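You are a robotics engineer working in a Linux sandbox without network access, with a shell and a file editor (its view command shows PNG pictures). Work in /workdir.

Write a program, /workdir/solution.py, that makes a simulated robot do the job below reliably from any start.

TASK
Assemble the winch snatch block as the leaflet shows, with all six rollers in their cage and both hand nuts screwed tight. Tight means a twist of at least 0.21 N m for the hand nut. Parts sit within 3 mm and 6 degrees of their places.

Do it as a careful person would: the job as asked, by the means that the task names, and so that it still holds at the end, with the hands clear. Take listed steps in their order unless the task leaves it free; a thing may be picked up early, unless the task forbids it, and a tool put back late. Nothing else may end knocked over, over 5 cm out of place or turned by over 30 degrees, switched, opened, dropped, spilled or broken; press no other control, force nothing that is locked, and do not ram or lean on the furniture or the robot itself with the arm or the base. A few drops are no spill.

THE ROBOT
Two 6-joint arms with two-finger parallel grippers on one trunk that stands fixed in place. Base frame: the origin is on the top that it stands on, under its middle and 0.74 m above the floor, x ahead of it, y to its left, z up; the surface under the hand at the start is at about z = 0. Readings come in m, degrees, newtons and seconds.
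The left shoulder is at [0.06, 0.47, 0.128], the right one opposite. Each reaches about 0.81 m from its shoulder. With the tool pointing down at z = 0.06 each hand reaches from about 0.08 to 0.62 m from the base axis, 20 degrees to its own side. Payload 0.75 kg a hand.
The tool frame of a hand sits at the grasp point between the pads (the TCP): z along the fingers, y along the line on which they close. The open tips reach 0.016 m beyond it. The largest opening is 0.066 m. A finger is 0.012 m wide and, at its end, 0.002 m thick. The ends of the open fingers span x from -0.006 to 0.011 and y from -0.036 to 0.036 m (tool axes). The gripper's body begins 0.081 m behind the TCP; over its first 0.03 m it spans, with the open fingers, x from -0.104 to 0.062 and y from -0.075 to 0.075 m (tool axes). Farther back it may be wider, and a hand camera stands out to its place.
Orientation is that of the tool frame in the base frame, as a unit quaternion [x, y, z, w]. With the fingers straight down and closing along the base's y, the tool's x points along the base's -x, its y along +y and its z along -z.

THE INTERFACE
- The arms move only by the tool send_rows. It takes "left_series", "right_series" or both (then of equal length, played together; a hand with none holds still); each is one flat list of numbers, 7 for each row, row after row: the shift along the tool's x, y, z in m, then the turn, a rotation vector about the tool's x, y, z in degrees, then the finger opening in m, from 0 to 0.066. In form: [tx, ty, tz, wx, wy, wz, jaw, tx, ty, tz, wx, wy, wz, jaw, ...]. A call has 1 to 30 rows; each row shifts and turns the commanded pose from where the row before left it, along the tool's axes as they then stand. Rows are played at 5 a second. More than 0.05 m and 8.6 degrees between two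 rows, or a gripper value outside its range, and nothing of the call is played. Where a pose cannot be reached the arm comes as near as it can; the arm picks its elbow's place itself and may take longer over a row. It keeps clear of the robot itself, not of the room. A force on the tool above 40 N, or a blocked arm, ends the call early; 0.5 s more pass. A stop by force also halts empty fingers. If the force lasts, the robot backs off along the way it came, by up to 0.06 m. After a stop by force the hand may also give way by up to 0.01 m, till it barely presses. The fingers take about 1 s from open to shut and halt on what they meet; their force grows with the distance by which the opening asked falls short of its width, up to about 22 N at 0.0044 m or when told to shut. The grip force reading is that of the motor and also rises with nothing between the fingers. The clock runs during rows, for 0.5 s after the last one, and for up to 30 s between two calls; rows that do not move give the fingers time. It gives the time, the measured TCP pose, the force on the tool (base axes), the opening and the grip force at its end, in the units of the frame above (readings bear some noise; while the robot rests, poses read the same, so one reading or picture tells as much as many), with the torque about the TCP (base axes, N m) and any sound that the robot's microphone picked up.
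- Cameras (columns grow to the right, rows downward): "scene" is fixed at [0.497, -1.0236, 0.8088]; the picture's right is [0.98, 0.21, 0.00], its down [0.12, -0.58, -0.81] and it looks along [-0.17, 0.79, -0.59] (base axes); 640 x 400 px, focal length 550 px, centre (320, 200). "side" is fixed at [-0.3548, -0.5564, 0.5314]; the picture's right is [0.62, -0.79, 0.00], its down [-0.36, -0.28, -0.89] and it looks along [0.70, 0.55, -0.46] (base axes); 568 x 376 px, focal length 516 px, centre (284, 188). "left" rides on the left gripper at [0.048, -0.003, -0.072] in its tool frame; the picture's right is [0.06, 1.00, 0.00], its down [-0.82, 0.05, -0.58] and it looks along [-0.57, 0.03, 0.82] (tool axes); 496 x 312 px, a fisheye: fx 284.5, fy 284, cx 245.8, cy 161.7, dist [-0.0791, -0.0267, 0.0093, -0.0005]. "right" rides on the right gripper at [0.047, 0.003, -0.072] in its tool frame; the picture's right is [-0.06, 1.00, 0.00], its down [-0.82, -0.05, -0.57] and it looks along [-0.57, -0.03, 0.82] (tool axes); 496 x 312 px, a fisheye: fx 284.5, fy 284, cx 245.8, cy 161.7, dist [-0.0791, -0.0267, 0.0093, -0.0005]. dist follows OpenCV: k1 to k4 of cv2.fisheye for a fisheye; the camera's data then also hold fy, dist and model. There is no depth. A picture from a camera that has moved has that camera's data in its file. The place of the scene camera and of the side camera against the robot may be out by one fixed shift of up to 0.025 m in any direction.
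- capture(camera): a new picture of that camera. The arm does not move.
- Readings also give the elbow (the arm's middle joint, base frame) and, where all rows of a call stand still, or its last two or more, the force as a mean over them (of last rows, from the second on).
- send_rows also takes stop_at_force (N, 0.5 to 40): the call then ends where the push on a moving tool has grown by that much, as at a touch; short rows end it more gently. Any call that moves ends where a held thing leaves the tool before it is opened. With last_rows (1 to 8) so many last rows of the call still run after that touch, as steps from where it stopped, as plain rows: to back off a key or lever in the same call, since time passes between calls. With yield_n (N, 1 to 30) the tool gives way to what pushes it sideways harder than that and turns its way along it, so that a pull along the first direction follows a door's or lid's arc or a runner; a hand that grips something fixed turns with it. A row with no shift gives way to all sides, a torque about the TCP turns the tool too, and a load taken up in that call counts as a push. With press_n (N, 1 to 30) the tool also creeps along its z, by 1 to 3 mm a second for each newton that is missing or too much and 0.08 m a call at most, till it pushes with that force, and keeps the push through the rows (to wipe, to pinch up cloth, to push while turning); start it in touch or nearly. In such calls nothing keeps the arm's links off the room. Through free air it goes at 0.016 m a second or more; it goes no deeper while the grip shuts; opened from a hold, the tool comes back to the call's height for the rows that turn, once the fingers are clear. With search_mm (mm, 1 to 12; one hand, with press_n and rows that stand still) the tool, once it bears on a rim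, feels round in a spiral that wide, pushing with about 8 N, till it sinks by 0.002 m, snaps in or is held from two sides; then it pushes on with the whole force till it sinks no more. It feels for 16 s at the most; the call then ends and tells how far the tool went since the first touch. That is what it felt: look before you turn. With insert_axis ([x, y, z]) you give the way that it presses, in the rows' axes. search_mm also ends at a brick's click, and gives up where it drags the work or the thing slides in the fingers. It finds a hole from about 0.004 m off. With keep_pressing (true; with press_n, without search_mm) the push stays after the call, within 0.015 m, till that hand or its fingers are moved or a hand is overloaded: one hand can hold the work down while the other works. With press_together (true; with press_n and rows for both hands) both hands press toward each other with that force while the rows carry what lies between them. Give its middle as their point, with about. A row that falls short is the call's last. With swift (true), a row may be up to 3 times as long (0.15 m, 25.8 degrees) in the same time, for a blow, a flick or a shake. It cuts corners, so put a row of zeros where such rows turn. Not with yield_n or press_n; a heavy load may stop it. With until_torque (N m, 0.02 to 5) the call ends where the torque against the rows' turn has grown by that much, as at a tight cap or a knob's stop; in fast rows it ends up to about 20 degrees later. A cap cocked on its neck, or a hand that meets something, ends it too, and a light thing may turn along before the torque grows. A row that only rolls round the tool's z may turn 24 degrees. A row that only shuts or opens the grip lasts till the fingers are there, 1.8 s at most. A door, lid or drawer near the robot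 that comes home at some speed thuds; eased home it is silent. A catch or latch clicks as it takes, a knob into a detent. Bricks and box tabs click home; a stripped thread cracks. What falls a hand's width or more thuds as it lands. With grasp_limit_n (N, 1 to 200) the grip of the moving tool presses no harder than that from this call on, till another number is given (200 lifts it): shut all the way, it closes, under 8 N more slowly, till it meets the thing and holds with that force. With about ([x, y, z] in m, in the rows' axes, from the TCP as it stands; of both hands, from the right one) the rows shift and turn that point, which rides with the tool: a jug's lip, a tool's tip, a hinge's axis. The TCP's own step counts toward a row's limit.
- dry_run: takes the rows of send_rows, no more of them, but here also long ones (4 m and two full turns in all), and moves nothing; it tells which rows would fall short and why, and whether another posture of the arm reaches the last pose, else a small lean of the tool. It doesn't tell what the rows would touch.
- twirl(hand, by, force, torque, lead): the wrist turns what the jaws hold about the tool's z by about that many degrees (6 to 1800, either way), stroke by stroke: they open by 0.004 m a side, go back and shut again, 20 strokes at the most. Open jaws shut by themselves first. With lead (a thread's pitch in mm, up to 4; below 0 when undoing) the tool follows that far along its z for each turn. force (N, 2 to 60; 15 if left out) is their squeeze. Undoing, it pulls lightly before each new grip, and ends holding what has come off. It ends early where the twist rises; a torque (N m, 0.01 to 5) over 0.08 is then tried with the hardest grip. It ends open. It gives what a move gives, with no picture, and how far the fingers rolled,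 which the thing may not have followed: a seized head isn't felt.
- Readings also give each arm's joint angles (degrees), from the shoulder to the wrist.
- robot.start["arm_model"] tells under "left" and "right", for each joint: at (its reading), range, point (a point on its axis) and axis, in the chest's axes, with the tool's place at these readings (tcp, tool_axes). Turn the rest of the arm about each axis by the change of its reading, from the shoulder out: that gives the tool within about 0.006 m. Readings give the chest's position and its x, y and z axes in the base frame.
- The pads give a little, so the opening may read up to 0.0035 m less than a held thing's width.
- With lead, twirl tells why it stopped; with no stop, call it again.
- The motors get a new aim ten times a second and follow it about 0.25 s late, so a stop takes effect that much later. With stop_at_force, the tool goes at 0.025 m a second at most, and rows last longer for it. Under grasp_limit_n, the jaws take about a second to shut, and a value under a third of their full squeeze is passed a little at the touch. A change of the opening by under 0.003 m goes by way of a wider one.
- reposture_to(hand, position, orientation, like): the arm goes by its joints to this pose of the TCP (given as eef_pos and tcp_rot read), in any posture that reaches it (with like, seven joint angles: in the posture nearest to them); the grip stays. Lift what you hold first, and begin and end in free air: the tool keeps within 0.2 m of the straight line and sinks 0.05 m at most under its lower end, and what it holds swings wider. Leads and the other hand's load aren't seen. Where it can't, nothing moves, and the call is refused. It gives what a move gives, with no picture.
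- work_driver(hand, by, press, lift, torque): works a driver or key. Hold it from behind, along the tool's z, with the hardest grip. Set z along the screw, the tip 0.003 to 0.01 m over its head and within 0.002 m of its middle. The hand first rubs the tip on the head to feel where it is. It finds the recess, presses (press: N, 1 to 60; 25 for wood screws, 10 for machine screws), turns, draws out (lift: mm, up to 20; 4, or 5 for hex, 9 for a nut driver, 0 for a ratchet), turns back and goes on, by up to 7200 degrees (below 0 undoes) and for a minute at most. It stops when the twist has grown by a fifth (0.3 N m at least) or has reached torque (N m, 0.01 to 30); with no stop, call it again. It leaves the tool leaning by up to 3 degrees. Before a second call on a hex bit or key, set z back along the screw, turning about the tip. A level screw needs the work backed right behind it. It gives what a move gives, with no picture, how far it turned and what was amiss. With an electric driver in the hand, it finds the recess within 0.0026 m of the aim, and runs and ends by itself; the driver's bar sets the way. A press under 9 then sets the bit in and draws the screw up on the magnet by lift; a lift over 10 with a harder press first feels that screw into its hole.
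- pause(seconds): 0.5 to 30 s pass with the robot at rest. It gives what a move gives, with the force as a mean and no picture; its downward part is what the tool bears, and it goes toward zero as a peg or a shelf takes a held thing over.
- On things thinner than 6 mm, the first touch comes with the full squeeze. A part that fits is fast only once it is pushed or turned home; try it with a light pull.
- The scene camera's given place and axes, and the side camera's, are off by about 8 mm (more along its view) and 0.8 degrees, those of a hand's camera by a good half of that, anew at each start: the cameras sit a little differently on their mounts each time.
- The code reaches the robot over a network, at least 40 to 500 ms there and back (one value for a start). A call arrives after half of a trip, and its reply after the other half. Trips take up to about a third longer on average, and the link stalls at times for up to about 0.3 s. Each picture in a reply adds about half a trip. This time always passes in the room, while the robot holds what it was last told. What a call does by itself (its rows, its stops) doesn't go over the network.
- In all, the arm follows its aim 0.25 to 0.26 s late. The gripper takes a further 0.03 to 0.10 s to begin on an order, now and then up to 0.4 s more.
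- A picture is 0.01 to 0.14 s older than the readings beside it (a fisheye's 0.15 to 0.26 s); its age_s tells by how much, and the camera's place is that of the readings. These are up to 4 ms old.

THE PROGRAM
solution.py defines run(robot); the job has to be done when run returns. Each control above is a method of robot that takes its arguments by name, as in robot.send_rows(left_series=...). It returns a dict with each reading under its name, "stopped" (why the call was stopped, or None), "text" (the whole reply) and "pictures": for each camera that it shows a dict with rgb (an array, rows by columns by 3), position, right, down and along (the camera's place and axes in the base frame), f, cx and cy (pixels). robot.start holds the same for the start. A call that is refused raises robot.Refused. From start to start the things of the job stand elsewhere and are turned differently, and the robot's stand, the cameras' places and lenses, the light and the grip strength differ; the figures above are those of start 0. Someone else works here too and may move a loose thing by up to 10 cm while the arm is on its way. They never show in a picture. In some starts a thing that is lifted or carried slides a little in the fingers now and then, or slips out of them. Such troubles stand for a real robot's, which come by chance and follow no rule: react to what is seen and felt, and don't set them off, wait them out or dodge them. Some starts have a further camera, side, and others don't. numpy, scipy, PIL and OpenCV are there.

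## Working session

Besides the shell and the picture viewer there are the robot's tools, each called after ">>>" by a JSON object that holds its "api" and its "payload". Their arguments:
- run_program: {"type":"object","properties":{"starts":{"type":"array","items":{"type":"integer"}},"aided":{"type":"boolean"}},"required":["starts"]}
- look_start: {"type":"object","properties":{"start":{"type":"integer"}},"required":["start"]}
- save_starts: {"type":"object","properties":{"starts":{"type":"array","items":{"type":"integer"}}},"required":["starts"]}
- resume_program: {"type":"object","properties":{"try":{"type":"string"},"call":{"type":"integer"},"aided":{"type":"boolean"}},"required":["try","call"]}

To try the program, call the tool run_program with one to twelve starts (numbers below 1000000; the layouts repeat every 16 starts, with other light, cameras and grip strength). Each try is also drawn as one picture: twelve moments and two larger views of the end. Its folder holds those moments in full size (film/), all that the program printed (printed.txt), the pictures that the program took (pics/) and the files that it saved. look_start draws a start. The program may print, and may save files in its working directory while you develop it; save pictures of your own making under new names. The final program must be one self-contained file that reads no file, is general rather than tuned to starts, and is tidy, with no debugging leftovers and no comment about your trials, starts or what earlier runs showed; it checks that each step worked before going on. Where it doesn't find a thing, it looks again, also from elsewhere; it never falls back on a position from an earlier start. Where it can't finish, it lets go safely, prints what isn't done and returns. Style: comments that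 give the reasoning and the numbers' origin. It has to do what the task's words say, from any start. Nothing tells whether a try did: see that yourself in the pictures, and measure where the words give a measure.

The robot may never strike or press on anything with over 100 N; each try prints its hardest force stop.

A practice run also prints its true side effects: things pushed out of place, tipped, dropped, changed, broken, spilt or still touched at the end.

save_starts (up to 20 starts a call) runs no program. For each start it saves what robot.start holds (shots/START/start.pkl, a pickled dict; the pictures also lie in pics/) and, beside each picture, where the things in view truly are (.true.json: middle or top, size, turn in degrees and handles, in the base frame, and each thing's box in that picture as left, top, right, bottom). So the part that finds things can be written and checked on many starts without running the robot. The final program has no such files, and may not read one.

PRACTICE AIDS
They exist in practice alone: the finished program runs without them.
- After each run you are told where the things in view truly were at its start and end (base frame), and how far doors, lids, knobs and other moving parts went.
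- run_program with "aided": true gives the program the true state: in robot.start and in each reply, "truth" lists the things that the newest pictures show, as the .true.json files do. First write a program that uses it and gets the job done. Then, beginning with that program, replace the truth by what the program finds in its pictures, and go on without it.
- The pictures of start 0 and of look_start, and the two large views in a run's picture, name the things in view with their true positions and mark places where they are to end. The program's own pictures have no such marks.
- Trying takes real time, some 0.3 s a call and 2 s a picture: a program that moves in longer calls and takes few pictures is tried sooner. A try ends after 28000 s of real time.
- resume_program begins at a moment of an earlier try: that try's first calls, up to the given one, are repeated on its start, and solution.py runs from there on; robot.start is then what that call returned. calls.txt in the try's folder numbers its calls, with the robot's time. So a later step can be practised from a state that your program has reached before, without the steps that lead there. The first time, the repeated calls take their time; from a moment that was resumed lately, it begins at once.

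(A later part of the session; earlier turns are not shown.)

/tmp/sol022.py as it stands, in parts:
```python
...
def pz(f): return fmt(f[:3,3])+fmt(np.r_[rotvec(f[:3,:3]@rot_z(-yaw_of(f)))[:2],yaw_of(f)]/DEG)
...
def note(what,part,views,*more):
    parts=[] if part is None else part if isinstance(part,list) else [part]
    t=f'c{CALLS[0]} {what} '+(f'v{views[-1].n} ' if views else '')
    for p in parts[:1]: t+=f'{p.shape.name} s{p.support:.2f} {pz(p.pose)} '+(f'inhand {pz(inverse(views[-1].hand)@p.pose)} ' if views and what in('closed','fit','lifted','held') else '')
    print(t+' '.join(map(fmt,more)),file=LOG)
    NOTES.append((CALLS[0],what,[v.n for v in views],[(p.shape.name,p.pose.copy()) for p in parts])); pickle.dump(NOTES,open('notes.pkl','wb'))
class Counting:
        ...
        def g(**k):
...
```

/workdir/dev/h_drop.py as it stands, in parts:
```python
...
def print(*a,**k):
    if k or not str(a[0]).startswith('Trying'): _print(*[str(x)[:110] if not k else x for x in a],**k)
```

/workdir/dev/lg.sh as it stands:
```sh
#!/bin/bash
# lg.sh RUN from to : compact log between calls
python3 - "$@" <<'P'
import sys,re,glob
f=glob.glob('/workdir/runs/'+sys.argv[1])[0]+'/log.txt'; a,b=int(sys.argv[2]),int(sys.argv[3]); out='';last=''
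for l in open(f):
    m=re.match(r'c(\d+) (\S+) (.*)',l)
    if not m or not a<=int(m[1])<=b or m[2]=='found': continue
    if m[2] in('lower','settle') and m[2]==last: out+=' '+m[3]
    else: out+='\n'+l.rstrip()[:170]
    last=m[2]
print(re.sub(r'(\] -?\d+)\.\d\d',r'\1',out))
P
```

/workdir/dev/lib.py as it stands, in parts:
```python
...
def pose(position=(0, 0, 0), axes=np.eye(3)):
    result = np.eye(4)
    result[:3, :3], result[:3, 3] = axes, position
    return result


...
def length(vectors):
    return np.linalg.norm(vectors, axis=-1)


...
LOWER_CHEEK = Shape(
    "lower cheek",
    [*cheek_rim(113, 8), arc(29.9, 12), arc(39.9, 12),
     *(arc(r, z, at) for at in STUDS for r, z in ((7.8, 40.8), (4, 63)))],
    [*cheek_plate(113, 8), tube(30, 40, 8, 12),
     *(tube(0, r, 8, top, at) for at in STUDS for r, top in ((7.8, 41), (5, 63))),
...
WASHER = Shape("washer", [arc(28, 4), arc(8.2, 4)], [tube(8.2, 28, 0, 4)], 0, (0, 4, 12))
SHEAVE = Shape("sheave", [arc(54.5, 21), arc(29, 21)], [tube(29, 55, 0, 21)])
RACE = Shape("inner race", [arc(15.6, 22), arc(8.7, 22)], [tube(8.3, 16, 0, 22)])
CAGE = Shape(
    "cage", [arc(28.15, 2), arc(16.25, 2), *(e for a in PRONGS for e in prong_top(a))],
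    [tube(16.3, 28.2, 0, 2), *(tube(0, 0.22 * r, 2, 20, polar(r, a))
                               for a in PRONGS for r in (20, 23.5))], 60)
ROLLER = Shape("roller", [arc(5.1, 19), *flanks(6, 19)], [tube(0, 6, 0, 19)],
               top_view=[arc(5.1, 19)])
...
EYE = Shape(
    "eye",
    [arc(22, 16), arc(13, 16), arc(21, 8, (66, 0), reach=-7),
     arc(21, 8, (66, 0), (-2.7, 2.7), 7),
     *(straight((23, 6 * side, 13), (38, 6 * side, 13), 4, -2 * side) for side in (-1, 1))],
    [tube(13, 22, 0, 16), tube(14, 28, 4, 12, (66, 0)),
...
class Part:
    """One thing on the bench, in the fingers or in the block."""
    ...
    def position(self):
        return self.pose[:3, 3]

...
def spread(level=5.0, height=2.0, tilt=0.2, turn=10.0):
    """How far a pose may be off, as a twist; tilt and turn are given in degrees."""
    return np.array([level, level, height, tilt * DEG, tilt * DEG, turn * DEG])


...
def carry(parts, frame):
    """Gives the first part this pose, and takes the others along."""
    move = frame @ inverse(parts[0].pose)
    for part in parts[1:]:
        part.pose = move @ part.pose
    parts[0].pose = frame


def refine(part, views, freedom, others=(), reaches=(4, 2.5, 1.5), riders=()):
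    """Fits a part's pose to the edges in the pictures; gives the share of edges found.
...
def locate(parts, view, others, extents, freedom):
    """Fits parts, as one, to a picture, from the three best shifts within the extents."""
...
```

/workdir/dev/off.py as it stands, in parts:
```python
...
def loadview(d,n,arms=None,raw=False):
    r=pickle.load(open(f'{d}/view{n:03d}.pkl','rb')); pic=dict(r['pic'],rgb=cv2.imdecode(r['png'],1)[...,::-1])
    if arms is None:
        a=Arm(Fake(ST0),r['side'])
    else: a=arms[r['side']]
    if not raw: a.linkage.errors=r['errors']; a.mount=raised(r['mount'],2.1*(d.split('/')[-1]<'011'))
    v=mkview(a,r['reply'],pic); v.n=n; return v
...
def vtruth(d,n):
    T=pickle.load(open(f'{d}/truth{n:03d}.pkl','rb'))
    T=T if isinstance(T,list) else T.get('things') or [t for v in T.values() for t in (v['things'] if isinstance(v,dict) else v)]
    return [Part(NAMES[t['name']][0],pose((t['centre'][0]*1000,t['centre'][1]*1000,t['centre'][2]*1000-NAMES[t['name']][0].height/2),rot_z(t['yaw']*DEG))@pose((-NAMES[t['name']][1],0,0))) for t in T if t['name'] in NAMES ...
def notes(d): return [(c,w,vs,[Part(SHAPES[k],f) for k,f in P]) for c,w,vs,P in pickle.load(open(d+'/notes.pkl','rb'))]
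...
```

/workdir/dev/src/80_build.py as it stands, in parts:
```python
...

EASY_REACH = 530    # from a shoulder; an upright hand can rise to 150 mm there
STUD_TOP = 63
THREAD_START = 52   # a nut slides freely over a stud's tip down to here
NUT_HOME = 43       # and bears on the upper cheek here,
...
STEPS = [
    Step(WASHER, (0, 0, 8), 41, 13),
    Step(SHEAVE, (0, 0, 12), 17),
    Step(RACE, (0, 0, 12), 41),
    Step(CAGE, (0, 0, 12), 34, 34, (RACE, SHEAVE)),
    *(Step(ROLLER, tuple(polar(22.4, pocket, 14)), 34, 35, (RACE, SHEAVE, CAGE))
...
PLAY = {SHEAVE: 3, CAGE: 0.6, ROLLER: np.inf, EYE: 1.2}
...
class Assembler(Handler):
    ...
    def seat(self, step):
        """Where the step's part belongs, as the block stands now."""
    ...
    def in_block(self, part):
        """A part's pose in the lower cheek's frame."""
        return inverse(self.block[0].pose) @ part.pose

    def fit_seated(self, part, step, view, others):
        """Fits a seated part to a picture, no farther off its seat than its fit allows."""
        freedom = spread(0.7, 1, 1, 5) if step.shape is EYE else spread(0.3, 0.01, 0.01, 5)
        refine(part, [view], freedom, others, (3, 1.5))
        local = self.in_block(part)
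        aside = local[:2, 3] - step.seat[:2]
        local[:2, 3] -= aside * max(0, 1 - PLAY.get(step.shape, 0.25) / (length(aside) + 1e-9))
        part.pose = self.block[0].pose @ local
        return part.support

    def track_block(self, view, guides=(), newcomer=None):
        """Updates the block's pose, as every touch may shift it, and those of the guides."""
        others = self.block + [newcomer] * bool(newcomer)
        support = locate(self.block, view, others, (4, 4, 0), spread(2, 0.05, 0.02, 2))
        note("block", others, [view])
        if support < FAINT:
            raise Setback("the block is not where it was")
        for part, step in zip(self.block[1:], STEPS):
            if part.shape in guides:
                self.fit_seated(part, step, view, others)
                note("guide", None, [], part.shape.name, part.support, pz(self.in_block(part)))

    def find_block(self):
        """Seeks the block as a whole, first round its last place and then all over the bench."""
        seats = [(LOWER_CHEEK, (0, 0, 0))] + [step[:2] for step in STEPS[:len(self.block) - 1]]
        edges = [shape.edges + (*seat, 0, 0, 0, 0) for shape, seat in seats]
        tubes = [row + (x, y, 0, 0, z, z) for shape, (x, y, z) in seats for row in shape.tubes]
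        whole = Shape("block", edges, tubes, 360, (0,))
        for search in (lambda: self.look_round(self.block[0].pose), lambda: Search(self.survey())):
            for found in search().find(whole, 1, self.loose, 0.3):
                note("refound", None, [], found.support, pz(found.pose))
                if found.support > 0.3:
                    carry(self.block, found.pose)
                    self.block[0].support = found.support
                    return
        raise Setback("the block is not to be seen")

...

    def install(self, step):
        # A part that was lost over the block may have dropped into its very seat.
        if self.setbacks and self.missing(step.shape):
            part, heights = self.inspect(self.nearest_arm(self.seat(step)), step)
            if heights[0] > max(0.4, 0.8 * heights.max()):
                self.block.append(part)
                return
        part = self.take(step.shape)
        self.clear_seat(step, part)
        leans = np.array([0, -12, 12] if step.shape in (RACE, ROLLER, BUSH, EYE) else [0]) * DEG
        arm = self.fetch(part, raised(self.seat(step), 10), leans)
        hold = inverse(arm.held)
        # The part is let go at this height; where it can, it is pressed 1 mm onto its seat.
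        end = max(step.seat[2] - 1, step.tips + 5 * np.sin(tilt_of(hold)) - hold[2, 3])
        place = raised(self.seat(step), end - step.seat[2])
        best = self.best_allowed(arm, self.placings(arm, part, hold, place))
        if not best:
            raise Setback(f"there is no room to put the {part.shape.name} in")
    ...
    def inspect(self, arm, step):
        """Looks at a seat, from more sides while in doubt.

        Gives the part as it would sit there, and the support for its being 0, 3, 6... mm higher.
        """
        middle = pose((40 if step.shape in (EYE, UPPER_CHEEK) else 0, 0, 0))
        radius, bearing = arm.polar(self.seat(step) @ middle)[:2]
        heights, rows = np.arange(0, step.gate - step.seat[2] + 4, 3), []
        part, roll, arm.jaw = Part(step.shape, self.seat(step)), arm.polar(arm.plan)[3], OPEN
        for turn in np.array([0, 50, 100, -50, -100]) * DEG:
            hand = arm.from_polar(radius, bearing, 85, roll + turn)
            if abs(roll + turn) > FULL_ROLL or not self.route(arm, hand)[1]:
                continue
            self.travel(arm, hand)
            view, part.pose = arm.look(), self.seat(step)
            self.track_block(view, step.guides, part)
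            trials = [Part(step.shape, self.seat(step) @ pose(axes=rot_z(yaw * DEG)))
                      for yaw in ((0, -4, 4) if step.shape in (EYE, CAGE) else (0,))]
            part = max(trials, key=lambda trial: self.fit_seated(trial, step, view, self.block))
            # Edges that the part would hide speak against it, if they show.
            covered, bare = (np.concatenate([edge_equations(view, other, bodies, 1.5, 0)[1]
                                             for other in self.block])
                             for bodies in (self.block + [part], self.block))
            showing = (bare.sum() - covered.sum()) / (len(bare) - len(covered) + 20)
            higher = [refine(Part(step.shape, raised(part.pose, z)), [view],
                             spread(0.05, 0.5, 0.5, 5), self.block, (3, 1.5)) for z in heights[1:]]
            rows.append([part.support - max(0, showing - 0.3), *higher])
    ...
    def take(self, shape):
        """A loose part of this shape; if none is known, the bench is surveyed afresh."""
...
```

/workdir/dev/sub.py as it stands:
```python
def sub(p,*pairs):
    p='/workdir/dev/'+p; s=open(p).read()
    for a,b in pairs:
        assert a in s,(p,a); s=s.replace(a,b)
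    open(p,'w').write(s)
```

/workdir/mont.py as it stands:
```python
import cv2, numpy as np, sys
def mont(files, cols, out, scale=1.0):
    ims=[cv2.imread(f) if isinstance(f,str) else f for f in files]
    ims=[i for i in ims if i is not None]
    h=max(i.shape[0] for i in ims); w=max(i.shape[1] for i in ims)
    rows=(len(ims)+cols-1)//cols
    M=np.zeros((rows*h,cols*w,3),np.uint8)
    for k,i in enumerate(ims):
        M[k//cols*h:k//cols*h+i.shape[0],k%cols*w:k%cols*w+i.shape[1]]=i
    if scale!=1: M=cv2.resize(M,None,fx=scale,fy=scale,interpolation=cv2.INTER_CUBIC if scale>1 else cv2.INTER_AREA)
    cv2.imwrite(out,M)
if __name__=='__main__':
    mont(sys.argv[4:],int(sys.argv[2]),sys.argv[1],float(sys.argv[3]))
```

```bash
cd /workdir; cat > /tmp/c5.py <<'E'
from off import *
import os
from multiprocessing import Pool
def job(d):
    N=[n for n in notes(d) if n[1]=='block']; R=[]
    for (c0,_,_,P0),(c,w,vs,P) in zip(N,N[1:]):
        if not os.path.exists(f'{d}/truth{vs[-1]:03d}.pkl'): continue
        if any(p.shape is ROLLER for p in P): break
        if not any(p.shape is SHEAVE and p.position[2]<14 for p in P): continue
        T=vtruth(d,vs[-1]); s=[t for t in T if t.shape is SHEAVE]; k=[t for t in T if t.shape is LOWER_CHEEK]
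        if not(s and k) or length(s[0].position-k[0].position)>25: continue
        v=loadview(d,vs[-1]); sh=next(p for p in P if p.shape is SHEAVE); eA=(P[0].position-k[0].position)[:2]
        if length(eA)>4: 
            Q=[p for p in P if p is not sh and p.position[2]<20]; carry(Q,k[0].pose)
        sh.pose=pose(np.r_[P[0].position[:2],12])
        ss=locate([sh],v,P,(13,13,0),spread(2,.05,.02))
        block=[p for p in P[:-1] if p is not sh]
        sb=locate(block,v,P,(4,4,0),spread(2,.05,.02,2))
        eB=(P[0].position-k[0].position)[:2]; eS=(sh.position-s[0].position)[:2]
        R.append((d[-11:],vs[-1],P[-1].shape.name,P[-1].position[2],length(eA),length(eB),length(eS),length(eS-eB),sb,ss,length(eS-eA)))
    return R
if __name__=='__main__':
    R=sum(Pool(os.cpu_count()).map(job,sorted(glob.glob('/workdir/runs/02[1245]*'))),[])
    for name in('sheave','inner race','cage'):
      for lo,hi in((0,20),(20,60),(60,100)):
        A=np.array([r[4:] for r in R if r[2]==name and lo<r[3]<hi])
        if len(A): print(name,lo,len(A),'med',np.median(A,0),'p95',np.percentile(A[:,:4],95,0),'max',A[:,:4].max(0),'min',A[:,4:6].min(0))
    for r in R:
        if r[7]>1.2 or r[8]<.28: print(r[:3],np.array(r[3:]))
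E
nproc; time ./py /tmp/c5.py
```

```text
2
sheave 0 46 med [2.29 2.27 2.92 0.86 0.63 0.68 0.75] p95 [7.33 5.34 6.86 1.65] max [8.46 6.83 8.39 3.84] min [0.19 0.57]
inner race 0 50 med [2.7  2.34 2.6  0.96 0.59 0.66 1.04] p95 [7.64 5.48 6.8  2.64] max [9.49 5.83 8.7  3.43] min [0.32 0.48]
inner race 20 108 med [4.47 2.01 2.46 0.94 0.61 0.7  1.35] p95 [5.59 5.28 4.58 2.14] max [9.3  5.72 8.39 3.6 ] min [0.27 0.49]
inner race 60 53 med [2.68 2.25 2.3  0.95 0.67 0.69 0.84] p95 [6.43 5.03 6.03 3.32] max [9.01 5.45 8.64 6.76] min [0.27 0.5 ]
cage 0 147 med [3.41 3.45 3.28 0.63 0.62 0.67 0.66] p95 [4.65 4.23 4.82 1.41] max [9.1  6.16 8.85 9.47] min [0.15 0.5 ]
cage 20 56 med [2.82 2.87 3.08 0.93 0.53 0.69 0.91] p95 [10.69  5.27  8.59  7.02] max [11.43  5.47  8.8   9.34] min [0.15 0.48]
cage 60 40 med [1.98 1.88 2.34 0.9  0.59 0.65 0.87] p95 [8.76 5.32 8.26 5.36] max [9.06 6.49 8.79 6.76] min [0.2  0.52]
('/021_start1', 37, 'sheave') [12.    2.36  2.36  3.11  1.27  0.72  0.69  1.27]
('/021_start1', 44, 'inner race') [12.18  2.65  2.38  3.25  1.28  0.66  0.65  1.2 ]
('/021_start1', 49, 'cage') [12.18  2.5   2.83  2.82  1.37  0.62  0.71  0.94]
('021_start14', 37, 'sheave') [12.    4.8   4.8   3.48  1.4   0.59  0.67  1.43]
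('021_start14', 47, 'cage') [39.12  4.51  4.41  3.41  1.29  0.58  0.5   1.3 ]
('021_start14', 48, 'cage') [11.51  4.56  4.66  3.51  2.18  0.56  0.61  1.37]
('021_start16', 37, 'sheave') [12.    7.91  4.66  8.39  3.84  0.19  0.67  0.72]
('021_start16', 40, 'inner race') [72.99  7.71  5.45  7.95  2.8   0.37  0.65  0.5 ]
('021_start16', 41, 'inner race') [50.4   7.73  5.57  8.21  3.49  0.38  0.62  0.61]
('021_start16', 42, 'inner race') [11.5   9.49  5.77  8.24  3.07  0.32  0.63  1.67]
('021_start16', 45, 'cage') [72.76  9.06  5.31  8.24  3.96  0.27  0.61  1.05]
('021_start16', 46, 'cage') [43.73 10.36  4.73  8.36  4.1   0.21  0.7   2.22]
('021_start16', 47, 'cage') [44.45 10.66  4.98  7.89  3.02  0.23  0.52  3.34]
('021_start16', 48, 'cage') [44.67 11.43  4.76  8.7   4.16  0.28  0.54  2.91]
('021_start16', 49, 'cage') [45.25 10.8   3.98  8.53  5.03  0.27  0.67  2.47]
('021_start16', 50, 'cage') [44.07 10.97  5.04  8.61  4.05  0.27  0.65  2.59]
('021_start16', 51, 'cage') [45.08  9.88  3.88  8.5   7.03  0.35  0.77  1.39]
('021_start16', 52, 'cage') [44.08  9.39  5.39  7.27  2.16  0.34  0.55  2.13]
('021_start16', 60, 'cage') [72.11  8.67  5.04  7.14  5.58  0.27  0.62  1.88]
('021_start16', 61, 'cage') [43.89  9.4   5.11  7.92  2.9   0.15  0.66  1.53]
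('021_start16', 62, 'cage') [42.76  8.33  4.7   7.29  2.68  0.22  0.63  1.07]
('021_start16', 63, 'cage') [43.06  9.74  4.44  7.97  9.34  0.2   0.67  1.8 ]
('021_start16', 64, 'cage') [43.66  8.63  5.47  7.93  7.01  0.19  0.74  1.19]
('021_start16', 65, 'cage') [43.9  10.18  4.98  7.78  6.67  0.24  0.7   3.41]
('021_start16', 66, 'cage') [43.67  8.37  5.13  7.68  2.8   0.18  0.72  1.37]
('021_start16', 67, 'cage') [43.53  9.78  5.3   7.51  7.26  0.16  0.79  3.3 ]
('021_start16', 75, 'cage') [72.58  8.77  4.04  7.3   5.34  0.22  0.61  1.5 ]
('021_start16', 76, 'cage') [44.28  8.78  4.84  8.12  3.79  0.2   0.65  1.73]
('021_start16', 77, 'cage') [11.51  8.45  2.94  6.72  3.78  0.15  0.6   2.  ]
('/021_start2', 44, 'inner race') [12.07  0.9   1.54  0.32  1.73  0.58  0.59  1.09]
('021_start21', 37, 'sheave') [12.    2.39  2.38  2.86  1.52  0.75  0.7   1.54]
('021_start21', 42, 'inner race') [72.72  1.92  2.21  2.63  1.7   0.73  0.72  1.62]
('021_start21', 43, 'inner race') [51.27  1.89  2.1   2.21  1.67  0.72  0.63  1.62]
('021_start21', 44, 'inner race') [11.89  2.15  2.29  2.66  1.88  0.67  0.65  1.72]
('021_start21', 51, 'cage') [11.87  2.37  2.63  2.8   1.48  0.58  0.64  1.34]
('021_start24', 42, 'inner race') [12.06  1.58  2.26  1.47  1.46  0.55  0.63  0.7 ]
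('021_start25', 35, 'sheave') [12.    0.95  0.98  2.24  1.34  0.61  0.68  1.32]
('021_start25', 38, 'inner race') [69.63  0.47  0.82  1.1   1.9   0.64  0.62  0.65]
('021_start25', 39, 'inner race') [49.71  1.4   1.03  1.1   1.72  0.57  0.59  0.45]
('021_start25', 40, 'inner race') [57.68  1.23  0.77  1.02  1.57  0.59  0.72  0.31]
('021_start25', 44, 'cage') [72.09  1.11  0.89  1.78  1.25  0.59  0.55  1.07]
('021_start25', 46, 'cage') [12.02  1.25  1.13  1.67  1.2   0.53  0.66  1.15]
('021_start27', 42, 'inner race') [70.8   2.68  3.06  2.61  1.34  0.72  0.68  1.21]
('021_start28', 52, 'cage') [72.77  5.25  5.19  4.63  1.23  0.55  0.62  0.88]
('021_start28', 54, 'cage') [11.49  5.14  5.24  4.38  1.3   0.59  0.6   1.08]
('021_start29', 61, 'inner race') [72.7   3.65  3.72  3.42  1.41  0.6   0.63  1.41]
('021_start29', 62, 'inner race') [49.36  4.2   4.45  2.81  1.69  0.59  0.62  1.39]
('021_start29', 66, 'inner race') [26.78  4.5   4.92  3.69  1.25  0.5   0.7   0.8 ]
('021_start29', 67, 'inner race') [26.18  4.78  5.34  3.59  2.08  0.51  0.64  1.31]
('021_start29', 68, 'inner race') [25.32  4.96  3.81  3.63  1.41  0.51  0.65  1.4 ]
('021_start29', 76, 'inner race') [72.53  4.54  4.01  3.78  2.44  0.53  0.72  1.76]
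('021_start29', 83, 'inner race') [27.93  3.92  4.9   4.32  2.18  0.47  0.53  0.62]
('021_start29', 91, 'inner race') [72.21  4.33  4.41  3.67  1.31  0.57  0.67  1.31]
('021_start29', 92, 'inner race') [50.75  4.83  5.11  3.27  2.7   0.56  0.58  2.04]
('021_start29', 93, 'inner race') [51.62  4.74  5.37  2.7   2.73  0.53  0.61  2.06]
('021_start29', 95, 'inner race') [27.1   5.11  5.12  3.8   1.93  0.55  0.58  2.01]
('021_start29', 96, 'inner race') [27.85  4.94  4.93  3.18  1.77  0.58  0.61  1.77]
('021_start29', 98, 'inner race') [26.47  4.99  5.12  3.8   1.97  0.55  0.58  1.83]
('021_start29', 106, 'inner race') [72.36  4.46  5.02  3.77  2.46  0.54  0.6   1.37]
('021_start29', 107, 'inner race') [49.67  5.3   4.89  3.08  1.82  0.48  0.6   2.25]
('021_start29', 108, 'inner race') [28.08  5.35  5.31  3.41  1.94  0.52  0.69  1.94]
('021_start29', 109, 'inner race') [26.78  5.23  5.2   3.41  1.8   0.57  0.67  1.82]
('021_start29', 110, 'inner race') [11.5   4.4   4.47  3.18  2.12  0.56  0.68  1.76]
('021_start29', 111, 'inner race') [11.5   4.22  4.16  3.5   1.77  0.6   0.75  1.58]
('021_start29', 112, 'inner race') [11.5   4.55  4.41  3.23  1.26  0.53  0.58  1.32]
('021_start29', 115, 'cage') [71.91  4.9   5.55  2.89  2.76  0.43  0.55  2.05]
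('021_start29', 116, 'cage') [44.    5.31  5.26  3.31  1.95  0.57  0.59  2.  ]
('021_start29', 117, 'cage') [11.73  3.83  3.99  1.75  2.26  0.51  0.5   2.13]
('/021_start7', 47, 'cage') [11.83  0.75  0.97  0.33  1.23  0.63  0.66  1.02]
('/022_start1', 37, 'sheave') [12.    2.57  2.65  3.19  1.24  0.61  0.67  1.3 ]
('022_start16', 37, 'sheave') [12.    8.2   6.82  7.84  1.55  0.39  0.63  0.54]
('022_start16', 40, 'inner race') [72.05  8.82  4.95  8.64  4.11  0.27  0.6   0.33]
('022_start16', 41, 'inner race') [47.39  8.53  5.31  8.39  3.34  0.27  0.61  0.17]
('022_start16', 42, 'inner race') [11.5   8.52  5.83  8.36  3.26  0.33  0.66  0.19]
('022_start16', 45, 'cage') [71.82  8.49  6.49  8.61  2.21  0.37  0.54  0.3 ]
('022_start16', 46, 'cage') [43.09  8.61  4.99  8.58  3.74  0.28  0.73  0.21]
('022_start29', 50, 'inner race') [51.11  4.12  4.48  3.96  1.4   0.6   0.69  0.19]
('022_start29', 56, 'cage') [11.71  3.37  4.15  3.16  1.43  0.58  0.58  0.46]
('022_start35', 57, 'inner race') [50.79  2.81  2.87  2.21  1.3   0.66  0.75  1.27]
('022_start41', 35, 'sheave') [12.    0.85  0.09  2.18  2.17  0.51  0.74  1.52]
('022_start41', 38, 'inner race') [72.97  0.85  0.75  2.16  1.47  0.68  0.71  1.63]
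('022_start41', 39, 'inner race') [48.58  1.3   0.98  2.11  1.33  0.58  0.72  1.49]
('022_start41', 50, 'cage') [72.9   1.22  0.24  1.65  1.44  0.64  0.78  0.56]
('022_start47', 44, 'inner race') [12.91  0.98  1.    2.63  1.64  0.58  0.63  1.65]
('022_start47', 47, 'cage') [73.75  0.96  1.2   2.49  1.39  0.56  0.52  1.57]
('022_start47', 48, 'cage') [44.64  1.27  1.19  3.09  2.02  0.58  0.48  1.95]
('022_start47', 49, 'cage') [12.93  0.94  0.9   2.49  1.59  0.65  0.67  1.55]
('024_start64', 53, 'sheave') [12.    8.46  6.83  7.42  1.44  0.44  0.63  1.42]
('024_start64', 56, 'inner race') [72.34  9.01  5.27  7.88  4.1   0.31  0.68  1.48]
('024_start64', 57, 'inner race') [50.71  9.3   5.72  8.17  3.6   0.34  0.69  1.47]
('024_start64', 58, 'inner race') [11.5   9.37  5.77  8.7   3.43  0.32  0.75  0.68]
('024_start64', 61, 'cage') [72.84  8.76  2.7   8.79  6.76  0.2   0.7   0.27]
('024_start64', 62, 'cage') [43.74  9.32  3.18  8.8   7.01  0.25  0.78  0.54]
('024_start64', 63, 'cage') [11.5   9.1   1.97  8.85  9.47  0.2   0.59  0.25]
('024_start66', 42, 'inner race') [72.3   1.68  0.37  1.93  1.7   0.6   0.68  0.41]
('024_start66', 51, 'cage') [11.93  1.39  1.54  1.36  1.4   0.48  0.58  1.22]
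('024_start67', 78, 'sheave') [12.    2.23  2.19  3.03  1.24  0.62  0.66  1.32]
('024_start67', 92, 'inner race') [11.74  2.43  2.47  2.41  1.42  0.67  0.67  1.14]
('024_start68', 37, 'sheave') [11.99  1.33  1.41  2.22  1.69  0.59  0.68  1.65]
('024_start68', 44, 'inner race') [11.68  1.56  1.57  2.45  1.6   0.66  0.69  1.66]
('024_start68', 47, 'cage') [72.65  1.79  1.69  2.16  1.41  0.68  0.67  1.43]
('024_start68', 50, 'cage') [11.67  1.39  1.53  2.2   1.37  0.61  0.68  1.56]
('024_start69', 44, 'sheave') [12.    2.4   2.41  3.18  1.48  0.55  0.72  1.51]
('024_start69', 71, 'inner race') [72.9   2.32  2.35  2.88  1.65  0.6   0.7   1.39]
('024_start69', 73, 'inner race') [12.01  2.4   1.82  3.06  1.4   0.58  0.67  1.3 ]
('024_start69', 85, 'cage') [72.35  2.02  1.92  3.05  2.    0.58  0.65  1.78]
('024_start69', 86, 'cage') [43.9   1.54  2.08  1.7   1.21  0.55  0.7   1.28]
('024_start69', 87, 'cage') [11.99  2.55  2.4   3.05  1.23  0.56  0.64  1.26]
('024_start71', 94, 'inner race') [11.96  1.35  1.77  0.91  1.47  0.45  0.6   0.86]
('025_start65', 56, 'inner race') [73.19  3.37  3.4   2.    1.46  0.7   0.81  1.39]
('025_start65', 57, 'inner race') [50.67  2.52  3.67  2.33  1.36  0.59  0.81  0.34]
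('025_start66', 42, 'inner race') [73.    1.21  0.44  1.75  1.36  0.71  0.71  0.58]
('025_start66', 47, 'cage') [72.62  1.33  0.81  2.06  1.25  0.62  0.73  0.76]
('025_start68', 42, 'inner race') [72.05  2.07  1.55  1.76  1.23  0.56  0.66  0.63]
('025_start68', 49, 'cage') [11.72  1.81  1.68  2.43  1.41  0.63  0.67  1.05]
('025_start69', 44, 'sheave') [12.    2.13  2.15  2.68  1.31  0.6   0.74  1.27]
('025_start69', 71, 'inner race') [73.21  2.13  2.1   2.38  1.43  0.67  0.56  1.02]
('025_start69', 72, 'inner race') [50.82  2.06  2.29  2.41  1.4   0.62  0.71  1.29]
('025_start69', 73, 'inner race') [11.94  2.37  2.48  2.9   1.41  0.6   0.7   1.35]
('025_start69', 78, 'cage') [72.04  1.67  1.54  2.4   1.52  0.54  0.63  1.44]
('025_start70', 45, 'cage') [11.96  1.92  1.59  2.85  1.4   0.57  0.67  0.94]
('025_start72', 40, 'inner race') [68.4   1.74  1.28  1.97  1.35  0.57  0.56  0.24]
('025_start72', 41, 'inner race') [49.85  1.29  1.16  2.09  1.68  0.54  0.55  1.05]
('025_start72', 42, 'inner race') [37.12  1.96  1.1   2.06  1.59  0.53  0.49  0.26]
('025_start72', 83, 'inner race') [61.37  3.9   3.97  3.01  6.76  0.47  0.73  6.64]
('025_start72', 100, 'inner race') [32.68  5.58  1.08  2.77  1.93  0.66  0.76  7.73]
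('025_start72', 101, 'inner race') [31.5   5.59  1.15  2.73  2.04  0.73  0.71  7.59]
('025_start72', 105, 'inner race') [30.17  4.75  1.26  2.53  1.29  0.58  0.73  6.76]
('025_start72', 116, 'inner race') [31.33  5.2   1.1   2.35  1.27  0.62  0.71  7.1 ]
('025_start72', 121, 'inner race') [27.72  5.24  2.03  2.51  1.37  0.63  0.72  7.04]
('025_start72', 122, 'inner race') [25.49  4.98  1.71  2.58  1.71  0.69  0.59  7.11]
('025_start72', 139, 'inner race') [31.52  4.57  1.28  2.73  1.47  0.57  0.73  6.75]
('025_start72', 141, 'inner race') [29.36  4.95  0.92  2.17  1.33  0.59  0.74  6.72]
('025_start72', 142, 'inner race') [27.46  5.07  0.6   2.12  1.54  0.61  0.71  6.78]
real	0m31.855s
user	0m53.247s
sys	0m3.326s
```

```bash
cd /workdir && cat > /tmp/c5.py <<'E'
from off import *
import os
from multiprocessing import Pool
def job(d):
    N=[n for n in notes(d) if n[1]=='block']; R=[]; g=np.random.default_rng(0)
    for (c0,_,_,P0),(c,w,vs,P) in zip(N,N[1:]):
        if not os.path.exists(f'{d}/truth{vs[-1]:03d}.pkl'): continue
        if any(p.shape is ROLLER for p in P): break
        if not any(p.shape is SHEAVE and p.position[2]<14 for p in P): continue
        if d.endswith('025_start72') and vs[-1]>47: break
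        T=vtruth(d,vs[-1]); s=[t for t in T if t.shape is SHEAVE]; k=[t for t in T if t.shape is WASHER and s and length(t.position-s[0].position)<25]
        if not(s and k): continue
        v=loadview(d,vs[-1]); sh=next(p for p in P if p.shape is SHEAVE); A=P[0].position.copy(); rel=(s[0].position-k[0].position)[:2]
        Q=P[:-1]+[p for p in P[-1:] if p.position[2]<14]
        if d.endswith('025_start72') and vs[-1]>42: carry(Q,pose((233.1,105,0.1)))
        carry(Q,pose(np.r_[g.normal(0,1,2),0])@P[0].pose)
        sh.pose=pose(np.r_[P[0].position[:2],12])
        ss=locate([sh],v,P,(13,13,0),spread(2,.05,.02))
        block=[p for p in P[:-1] if p is not sh]
        sb=locate(block,v,P,(4,4,0),spread(2,.05,.02,2)); B=P[0].position
        R.append((d[-11:],vs[-1],P[-1].shape.name,P[-1].position[2],length(B-A),length((sh.position-A)[:2]-rel),length((sh.position-B)[:2]-rel),length(rel),length((sh.position-B)[:2]),sb,ss))
    return R
if __name__=='__main__':
    R=sum(Pool(os.cpu_count()).map(job,sorted(glob.glob('/workdir/runs/02[1245]*'))),[])
    print('B-A, relerrA, relerrB, true off, measured off, sb, ss')
    for name in('sheave','inner race','cage'):
      for lo,hi in((0,20),(20,60),(60,100)):
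        A=np.array([r[4:] for r in R if r[2]==name and lo<r[3]<hi])
        if len(A): print(name,lo,len(A),'med',np.median(A,0),'p95',np.percentile(A[:,:5],95,0),'min',A[:,5:].min(0))
    for r in [r for r in R if r[4]>1.2 or r[9]<.35][:25]: print(r[:3],np.array(r[3:]))
E
time ./py /tmp/c5.py
```

```text
B-A, relerrA, relerrB, true off, measured off, sb, ss
sheave 0 46 med [0.06 1.   0.98 1.   1.19 0.64 0.68] p95 [0.34 1.63 1.67 3.61 2.34] min [0.53 0.57]
inner race 0 50 med [0.34 0.95 0.83 1.   1.35 0.61 0.66] p95 [6.55 6.62 1.56 7.07 6.96] min [0.42 0.48]
inner race 20 68 med [0.48 0.84 1.05 1.   1.25 0.6  0.65] p95 [1.63 1.78 2.49 2.24 2.36] min [0.47 0.48]
inner race 60 45 med [0.28 0.88 0.94 1.   1.19 0.64 0.69] p95 [1.39 1.76 1.86 2.24 2.52] min [0.52 0.5 ]
cage 0 147 med [0.23 0.8  0.84 1.41 1.06 0.62 0.66] p95 [0.89 1.72 1.86 2.   1.89] min [0.45 0.51]
cage 20 56 med [0.31 0.73 0.79 1.   1.09 0.55 0.7 ] p95 [3.35 2.19 1.77 2.24 3.02] min [0.42 0.48]
cage 60 40 med [0.27 0.95 0.98 1.   1.2  0.59 0.64] p95 [0.94 1.66 1.5  2.27 2.38] min [0.44 0.52]
('021_start16', 41, 'inner race') [50.4   1.31  1.76  0.62  1.41  0.93  0.62  0.62]
('021_start16', 42, 'inner race') [12.2   1.71  1.37  0.83  1.41  2.03  0.63  0.63]
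('021_start16', 45, 'cage') [72.76  2.02  1.09  1.55  1.41  2.89  0.52  0.61]
('021_start16', 46, 'cage') [43.73  3.13  1.57  1.75  1.41  3.01  0.5   0.7 ]
('021_start16', 47, 'cage') [44.45  3.37  2.66  1.    1.41  2.14  0.54  0.55]
('021_start16', 48, 'cage') [44.67  3.83  2.11  1.79  1.41  3.06  0.46  0.55]
('021_start16', 49, 'cage') [45.25  3.35  1.84  1.63  1.41  2.91  0.48  0.69]
('021_start16', 50, 'cage') [44.07  3.62  1.89  1.79  1.41  3.12  0.57  0.65]
('021_start16', 51, 'cage') [45.08  1.79  0.54  1.35  1.41  2.69  0.53  0.77]
('021_start16', 52, 'cage') [44.08  1.99  1.07  0.97  2.24  3.2   0.58  0.55]
('021_start16', 65, 'cage') [43.9   2.69  2.26  0.53  2.24  2.71  0.42  0.7 ]
('021_start16', 67, 'cage') [43.53  2.31  2.16  0.18  2.24  2.4   0.51  0.79]
('021_start25', 38, 'inner race') [69.63  1.39  0.28  1.62  0.    1.62  0.64  0.62]
('021_start25', 39, 'inner race') [49.71  1.81  0.71  1.42  0.    1.42  0.57  0.59]
('021_start25', 40, 'inner race') [57.68  1.67  0.59  1.26  0.    1.26  0.59  0.72]
('021_start25', 41, 'inner race') [12.02  1.81  1.36  1.4   1.    1.34  0.51  0.65]
('021_start29', 62, 'inner race') [49.36  1.51  2.19  3.59  1.41  2.34  0.56  0.62]
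('021_start29', 81, 'inner race') [28.04  1.6   1.38  2.59  0.    2.59  0.54  0.51]
('021_start29', 91, 'inner race') [72.21  1.7   1.32  2.95  1.    1.95  0.58  0.67]
('021_start29', 92, 'inner race') [50.75  1.49  1.84  3.32  1.    2.35  0.52  0.58]
('021_start29', 93, 'inner race') [51.62  1.79  1.6   3.35  1.    2.36  0.55  0.55]
('021_start29', 106, 'inner race') [72.36  1.6   0.53  1.94  0.    1.94  0.56  0.59]
('021_start29', 107, 'inner race') [49.67  1.32  0.98  2.29  0.    2.29  0.57  0.63]
('024_start62', 49, 'inner race') [11.87  1.67  1.57  0.53  1.41  1.69  0.66  0.69]
('024_start62', 50, 'inner race') [11.87  1.28  1.46  0.45  1.41  1.41  0.55  0.73]
real	0m24.056s
user	0m43.711s
sys	0m2.901s
```

```bash
cd /workdir && sed -e 's/length(B-A),length((sh.position-A)\[:2\]-rel),length((sh.position-B)\[:2\]-rel),length(rel),length((sh.position-B)\[:2\]),sb,ss/*(np.r_[(sh.position-B)[:2]-rel,0]@rot_z(yaw_of(v.hand)))[:2],*((B-A)@rot_z(yaw_of(v.hand)))[:2],((sh.position-v.camera[:3,3])@rot_z(yaw_of(v.hand)))[0]\/(v.camera[2,3]-33)/' -e '/for r in \[r for/d' -e "s/if len(A): print.*/if len(A): print(name,lo,len(A),np.median(A,0),A.std(0))/" /tmp/c5.py > /tmp/c6.py && ./py /tmp/c6.py
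```

```text
B-A, relerrA, relerrB, true off, measured off, sb, ss
sheave 0 46 [-0.09  0.06 -0.01 -0.    0.32] [0.68 0.8  0.1  0.15 0.03]
inner race 0 50 [ 0.02 -0.12 -0.04  0.07  0.32] [0.71 0.65 1.26 1.71 0.08]
inner race 20 68 [-0.02  0.09 -0.05 -0.05  0.43] [0.99 0.9  0.54 0.54 0.09]
inner race 60 45 [ 0.19  0.11 -0.1   0.07  0.33] [0.85 0.8  0.48 0.45 0.08]
cage 0 147 [ 0.18 -0.01 -0.05 -0.03  0.31] [0.78 0.74 0.28 0.29 0.03]
cage 20 56 [ 0.39 -0.13 -0.15  0.06  0.41] [0.72 0.59 0.91 0.65 0.07]
cage 60 40 [ 0.04  0.02 -0.05  0.1   0.32] [0.8  0.66 0.36 0.34 0.03]
```

```bash
cd /workdir && cat > /tmp/e2.py <<'E'
from sub import sub
sub('src/80_build.py',
("""

EASY_REACH = 530 """,'''

class Seated(Part):
    """A part in the block."""

    def __init__(self, step, frame):
        super().__init__(step.shape, frame)
        self.step = step


EASY_REACH = 530 '''),
("""    def fit_seated(self, part, step, view, others):
        \"\"\"Fits a seated part to a picture, no farther off its seat than its fit allows.\"\"\"
        freedom = spread(0.7, 1, 1, 5) if step.shape is EYE else spread(0.3, 0.01, 0.01, 5)
        refine(part, [view], freedom, others, (3, 1.5))
        local = self.in_block(part)
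        aside = local[:2, 3] - step.seat[:2]
        local[:2, 3] -= aside * max(0, 1 - PLAY.get(step.shape, 0.25) / (length(aside) + 1e-9))
""","""    def adrift(self, part):
        \"\"\"Until the cage is in, nothing keeps the sheave from sliding 13 mm, up to the race.\"\"\"
        return part.shape is SHEAVE and not any(other.shape is CAGE for other in self.block)

    def fit_seated(self, part, view, others):
        \"\"\"Fits a seated part to a picture, no farther off its seat than its fit allows.\"\"\"
        if self.adrift(part):
            return locate([part], view, others, (13, 13, 0), spread(2, 0.05, 0.02))
        freedom = spread(0.7, 1, 1, 5) if part.shape is EYE else spread(0.3, 0.01, 0.01, 5)
        refine(part, [view], freedom, others, (3, 1.5))
        local = self.in_block(part)
        aside = local[:2, 3] - part.step.seat[:2]
        local[:2, 3] -= aside * max(0, 1 - PLAY.get(part.shape, 0.25) / (length(aside) + 1e-9))
"""),
("""        support = locate(self.block, view, others, (4, 4, 0), spread(2, 0.05, 0.02, 2))
""","""        for part in filter(self.adrift, self.block):
            self.fit_seated(part, view, others)
            note("adrift", None, [], part.support, pz(self.in_block(part)))
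        joined = [part for part in self.block if not self.adrift(part)]
        support = locate(joined, view, others, (4, 4, 0), spread(2, 0.05, 0.02, 2))
"""),
("""        for part, step in zip(self.block[1:], STEPS):
            if part.shape in guides:
                self.fit_seated(part, step, view, others)
""","""        for part in joined:
            if part.shape in guides:
                self.fit_seated(part, view, others)
"""),
("[step[:2] for step in STEPS[:len(self.block) - 1]]","[part.step[:2] for part in self.block[1:]]"),
("""    def install(self, step):
""",'''    def centre_sheave(self):
        """Puts the sheave in anew if it is farther off than the cage's chamfer can right."""
        for _ in range(3):
            for sheave in filter(self.adrift, list(self.block)):
                if length(self.in_block(sheave)[:2, 3]) < (1.8 if self.setbacks else 2.8):
                    return
                self.block.remove(sheave)
                self.loose.append(sheave)
            self.install(STEPS[1])

    def install(self, step):
'''),
("""                return
        part = self.take(step.shape)
""","""                return
        if step.shape in (RACE, CAGE):
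            self.centre_sheave()
        part = self.take(step.shape)
"""),
("part, roll, arm.jaw = Part(step.shape, self.seat(step)),","part, roll, arm.jaw = Seated(step, self.seat(step)),"),
("trials = [Part(step.shape, self.seat(step) @","trials = [Seated(step, self.seat(step) @"),
("self.fit_seated(trial, step, view, self.block)","self.fit_seated(trial, view, self.block)"),
)
E
./py /tmp/e2.py; dev/lg.sh 025_start66 855 1340 | grep -v " lower " | cut -c1-150 | head -60;  grep -a found runs/025_start66/log.txt | tail -22 | cut -c1-110
```

```text
c868 SETBACK there is no way to grip the roller
c893 SETBACK there is no way to grip the lying roller
c925 guide sheave 0.58 [0.8 -0.9 12.0][0.0 -0.0 0.1]
c925 guide inner race 0.62 [0.1 -0.2 12.0][-0.0 0.0 -0.0]
c925 guide cage 0.78 [0.5 0.3 12.0][-0.0 -0.0 0.4]
c925 SEATED v130 roller s0.01 [290.5 134.6 13.9][-0.0 -0.0 -99.1] [-10.7 -19.8 14.0][0.0 -0.0 0.4] 0 [1.1 2.9 13.3 9.8 10.7 11.2 14.8 10.3]
c929 guide sheave 0.60 [0.8 -0.4 12.0][0.0 -0.0 0.1]
c929 guide inner race 0.58 [0.2 -0.2 12.0][-0.0 0.0 -0.0]
c929 guide cage 0.81 [0.5 0.3 12.0][-0.0 -0.0 0.2]
c929 SEATED v131 roller s0.13 [290.5 134.3 13.9][0.0 0.0 -99.3] [-10.6 -19.5 14.0][0.0 -0.0 0.0] 0 [7.0 7.4 16.1 10.0 9.6 6.5 11.0 7.4]
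c933 guide sheave 0.64 [0.8 -0.2 12.0][0.0 -0.0 0.1]
c933 guide inner race 0.42 [0.2 -0.1 12.0][-0.0 0.0 -0.0]
c933 guide cage 0.80 [0.5 0.3 12.0][-0.0 -0.0 0.1]
c933 SEATED v132 roller s0.27 [290.8 134.5 13.9][0.0 -0.0 -98.9] [-10.6 -19.4 14.0][0.0 -0.0 0.3] 0 [13.6 15.9 24.1 15.6 18.7 16.5 18.4 14.1]
c937 guide sheave 0.68 [0.7 -0.3 12.0][0.0 -0.0 0.1]
c937 guide inner race 0.46 [0.2 -0.1 12.0][-0.0 0.0 -0.0]
c937 guide cage 0.75 [0.5 0.3 12.0][-0.0 -0.0 0.4]
c937 SEATED v133 roller s0.13 [290.6 134.3 13.9][0.0 -0.0 -98.9] [-10.5 -19.5 14.0][0.0 -0.0 0.4] 0 [13.4 17.5 24.4 15.4 16.7 16.9 16.5 14.3]
c941 guide sheave 0.63 [0.8 -0.5 12.0][0.0 -0.0 0.1]
c941 guide inner race 0.44 [0.2 -0.1 12.0][-0.0 0.0 -0.0]
c941 guide cage 0.73 [0.5 0.4 12.0][-0.0 -0.0 0.3]
c941 SEATED v134 roller s0.15 [290.2 134.4 13.9][0.0 -0.0 -99.1] [-10.6 -19.6 14.0][0.0 -0.0 0.2] 0 [13.8 18.1 26.5 18.3 18.2 16.7 14.6 13.6]
c943 pick roller s0.43 [229.6 -158.0 -0.5][0.0 0.0 -0.2] right 10.10 355.21 0.00
c948 sighted v135 roller s0.43 [228.4 -158.4 -0.6][0.0 0.0 -0.3] 30
c952 sighted v136 roller s0.46 [228.2 -158.8 -0.6][0.0 0.0 -0.3] 26
c959 closed [-0.3 -0.0 -9.8][-0.1 -0.1 179.8] 10
c976 setdown roller s0.46 [127.3 27.0 -0.7][-0.1 -0.3 -91.4]
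c978 pick roller s0.46 [127.3 27.0 0.0][0.0 0.0 -91.4] left 7.86 447.97 0.00
c983 sighted v137 roller s0.67 [126.9 25.5 -0.1][0.0 -0.0 -91.4] 52
c987 sighted v138 roller s0.84 [126.9 25.6 -0.1][0.0 -0.0 -90.6] 51
c993 closed [0.5 -0.0 -10.0][-0.1 -0.4 -0.0] 10
c998 DROP roller rim [221.0 390.0 12.3]
c1000 SETBACK dropped on purpose
c1032 guide sheave 0.58 [1.0 -0.7 12.0][0.0 -0.0 0.1]
c1032 guide inner race 0.49 [0.1 0.0 12.0][-0.0 0.0 -0.0]
c1032 guide cage 0.77 [0.4 0.3 12.0][-0.0 -0.0 0.2]
c1032 SEATED v144 roller s0.07 [290.7 134.5 13.9][-0.0 -0.0 -99.2] [-10.7 -19.5 14.0][0.0 -0.0 0.1] 0 [6.6 11.7 9.9 22.5 19.6 5.4 3.3 0.0]
c1036 guide sheave 0.60 [0.9 -0.4 12.0][0.0 -0.0 0.2]
c1036 guide inner race 0.45 [0.1 0.1 12.0][-0.0 0.0 -0.0]
c1036 guide cage 0.76 [0.5 0.3 12.0][-0.0 -0.0 0.1]
c1036 SEATED v145 roller s0.24 [290.5 134.6 13.9][0.0 -0.0 -98.8] [-10.7 -19.5 14.0][0.0 -0.0 0.4] 0 [15.3 19.9 22.5 26.1 26.4 15.5 18.6 17.3]
c1040 guide sheave 0.68 [0.8 -0.1 12.0][0.0 -0.0 0.2]
c1040 guide inner race 0.57 [0.2 -0.1 12.0][-0.0 0.0 -0.0]
c1040 guide cage 0.80 [0.5 0.3 12.0][-0.0 -0.0 0.2]
c1040 SEATED v146 roller s0.13 [290.9 134.3 13.9][-0.0 -0.0 -99.0] [-10.6 -19.4 14.0][0.0 -0.0 0.1] 0 [14.7 18.6 18.7 21.0 20.4 10.9 14.6 13.8]
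c1110 pick roller s0.45 [271.6 -188.3 -5.5][-0.0 0.0 -0.9] right 7.41 352.37 0.00
c1113 sighted v169 roller s0.37 [271.1 -188.4 -5.5][0.0 0.0 -0.9] 5
c1117 sighted v170 roller s0.38 [269.1 -189.0 -5.5][0.0 0.0 -0.6] 3
c1125 SETBACK the fingers did not close on the roller
c1153 pick roller s0.40 [271.6 -223.9 -5.1][0.0 0.0 -0.4] right 6.68 324.65 0.00
c1157 sighted v176 roller s0.36 [272.1 -223.1 -5.1][0.0 0.0 -0.7] 7
c1162 sighted v177 roller s0.37 [270.2 -225.0 -5.1][0.0 -0.0 -0.7] 9
c1170 SETBACK the fingers did not close on the roller
c1202 guide sheave 0.61 [0.8 0.0 12.0][0.0 -0.0 0.2]
c1202 guide inner race 0.61 [0.2 -0.2 12.0][0.0 0.0 -0.1]
c1202 guide cage 0.78 [0.5 0.3 12.0][-0.0 -0.0 0.3]
c1202 SEATED v183 roller s0.06 [290.8 134.5 14.0][-0.0 0.0 -99.1] [-10.7 -19.4 14.0][0.0 -0.0 0.3] 0 [6.1 10.7 4.4 19.1 8.3 8.9 18.0 14.7]
c1206 guide sheave 0.67 [0.9 0.0 12.0][-0.0 -0.0 0.2]
c1206 guide inner race 0.61 [0.2 -0.2 12.0][0.0 0.0 -0.1]
c663 found v82 lying roller s0.38 [274.9 212.6 3.7][-3.5 -9.3 174.0] 0.19
c663 found v82 lying roller s0.28 [257.1 9.2 2.6][0.0 -0.0 101.5] 0.16
c868 found v119 roller s0.47 [333.0 -126.6 3.9][29.1 12.0 1.1] 0.32
c868 found v119 roller s0.44 [272.1 -188.4 -5.2][0.0 0.0 -2.4] 0.28
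c868 found v119 lying roller s0.34 [495.5 447.2 1.8][-0.0 -0.0 91.2] 0.16
c893 found v124 roller s0.43 [229.6 -158.0 -0.5][0.0 0.0 -0.2] 0.30
c893 found v124 roller s0.30 [272.6 -221.3 -4.1][0.0 -0.0 -0.0] 0.15
c893 found v124 lying roller s0.32 [465.4 -166.8 16.3][-2.2 -1.9 76.4] 0.28
c919 found v129 roller s0.47 [328.9 -133.6 7.5][4.0 31.7 -0.7] 0.24
c919 found v129 lying roller s0.23 [468.3 -167.1 8.7][-3.0 1.7 58.1] 0.16
c1028 found v143 roller s0.33 [268.0 541.4 20.7][2.5 -14.8 -0.1] 0.20
c1028 found v143 roller s0.32 [248.6 539.3 38.2][6.2 -16.3 -0.3] 0.18
c1028 found v143 lying roller s0.36 [225.4 286.0 1.6][0.0 0.0 93.8] 0.13
c1028 found v143 lying roller s0.34 [238.7 450.0 2.4][0.0 -0.0 0.2] 0.11
c1108 found v168 roller s0.45 [271.6 -188.3 -5.5][-0.0 0.0 -0.9] 0.30
c1108 found v168 roller s0.40 [271.6 -223.9 -5.1][0.0 0.0 -0.4] 0.26
c1151 found v175 roller s0.40 [272.5 -152.2 -5.5][-0.0 0.0 -0.4] 0.26
c1196 found v182 roller s0.37 [272.2 -295.4 -5.6][-0.0 -0.0 0.5] 0.22
c1196 found v182 lying roller s0.24 [154.5 -284.9 5.0][0.0 0.0 110.9] 0.09
c1264 found v194 roller s0.42 [272.2 -121.4 -4.9][0.0 0.0 -0.8] 0.28
c1264 found v194 roller s0.42 [272.7 -157.0 -4.7][-0.0 0.0 -0.6] 0.27
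c1314 found v201 roller s0.40 [273.0 -133.1 -4.9][0.0 0.0 0.6] 0.33
```

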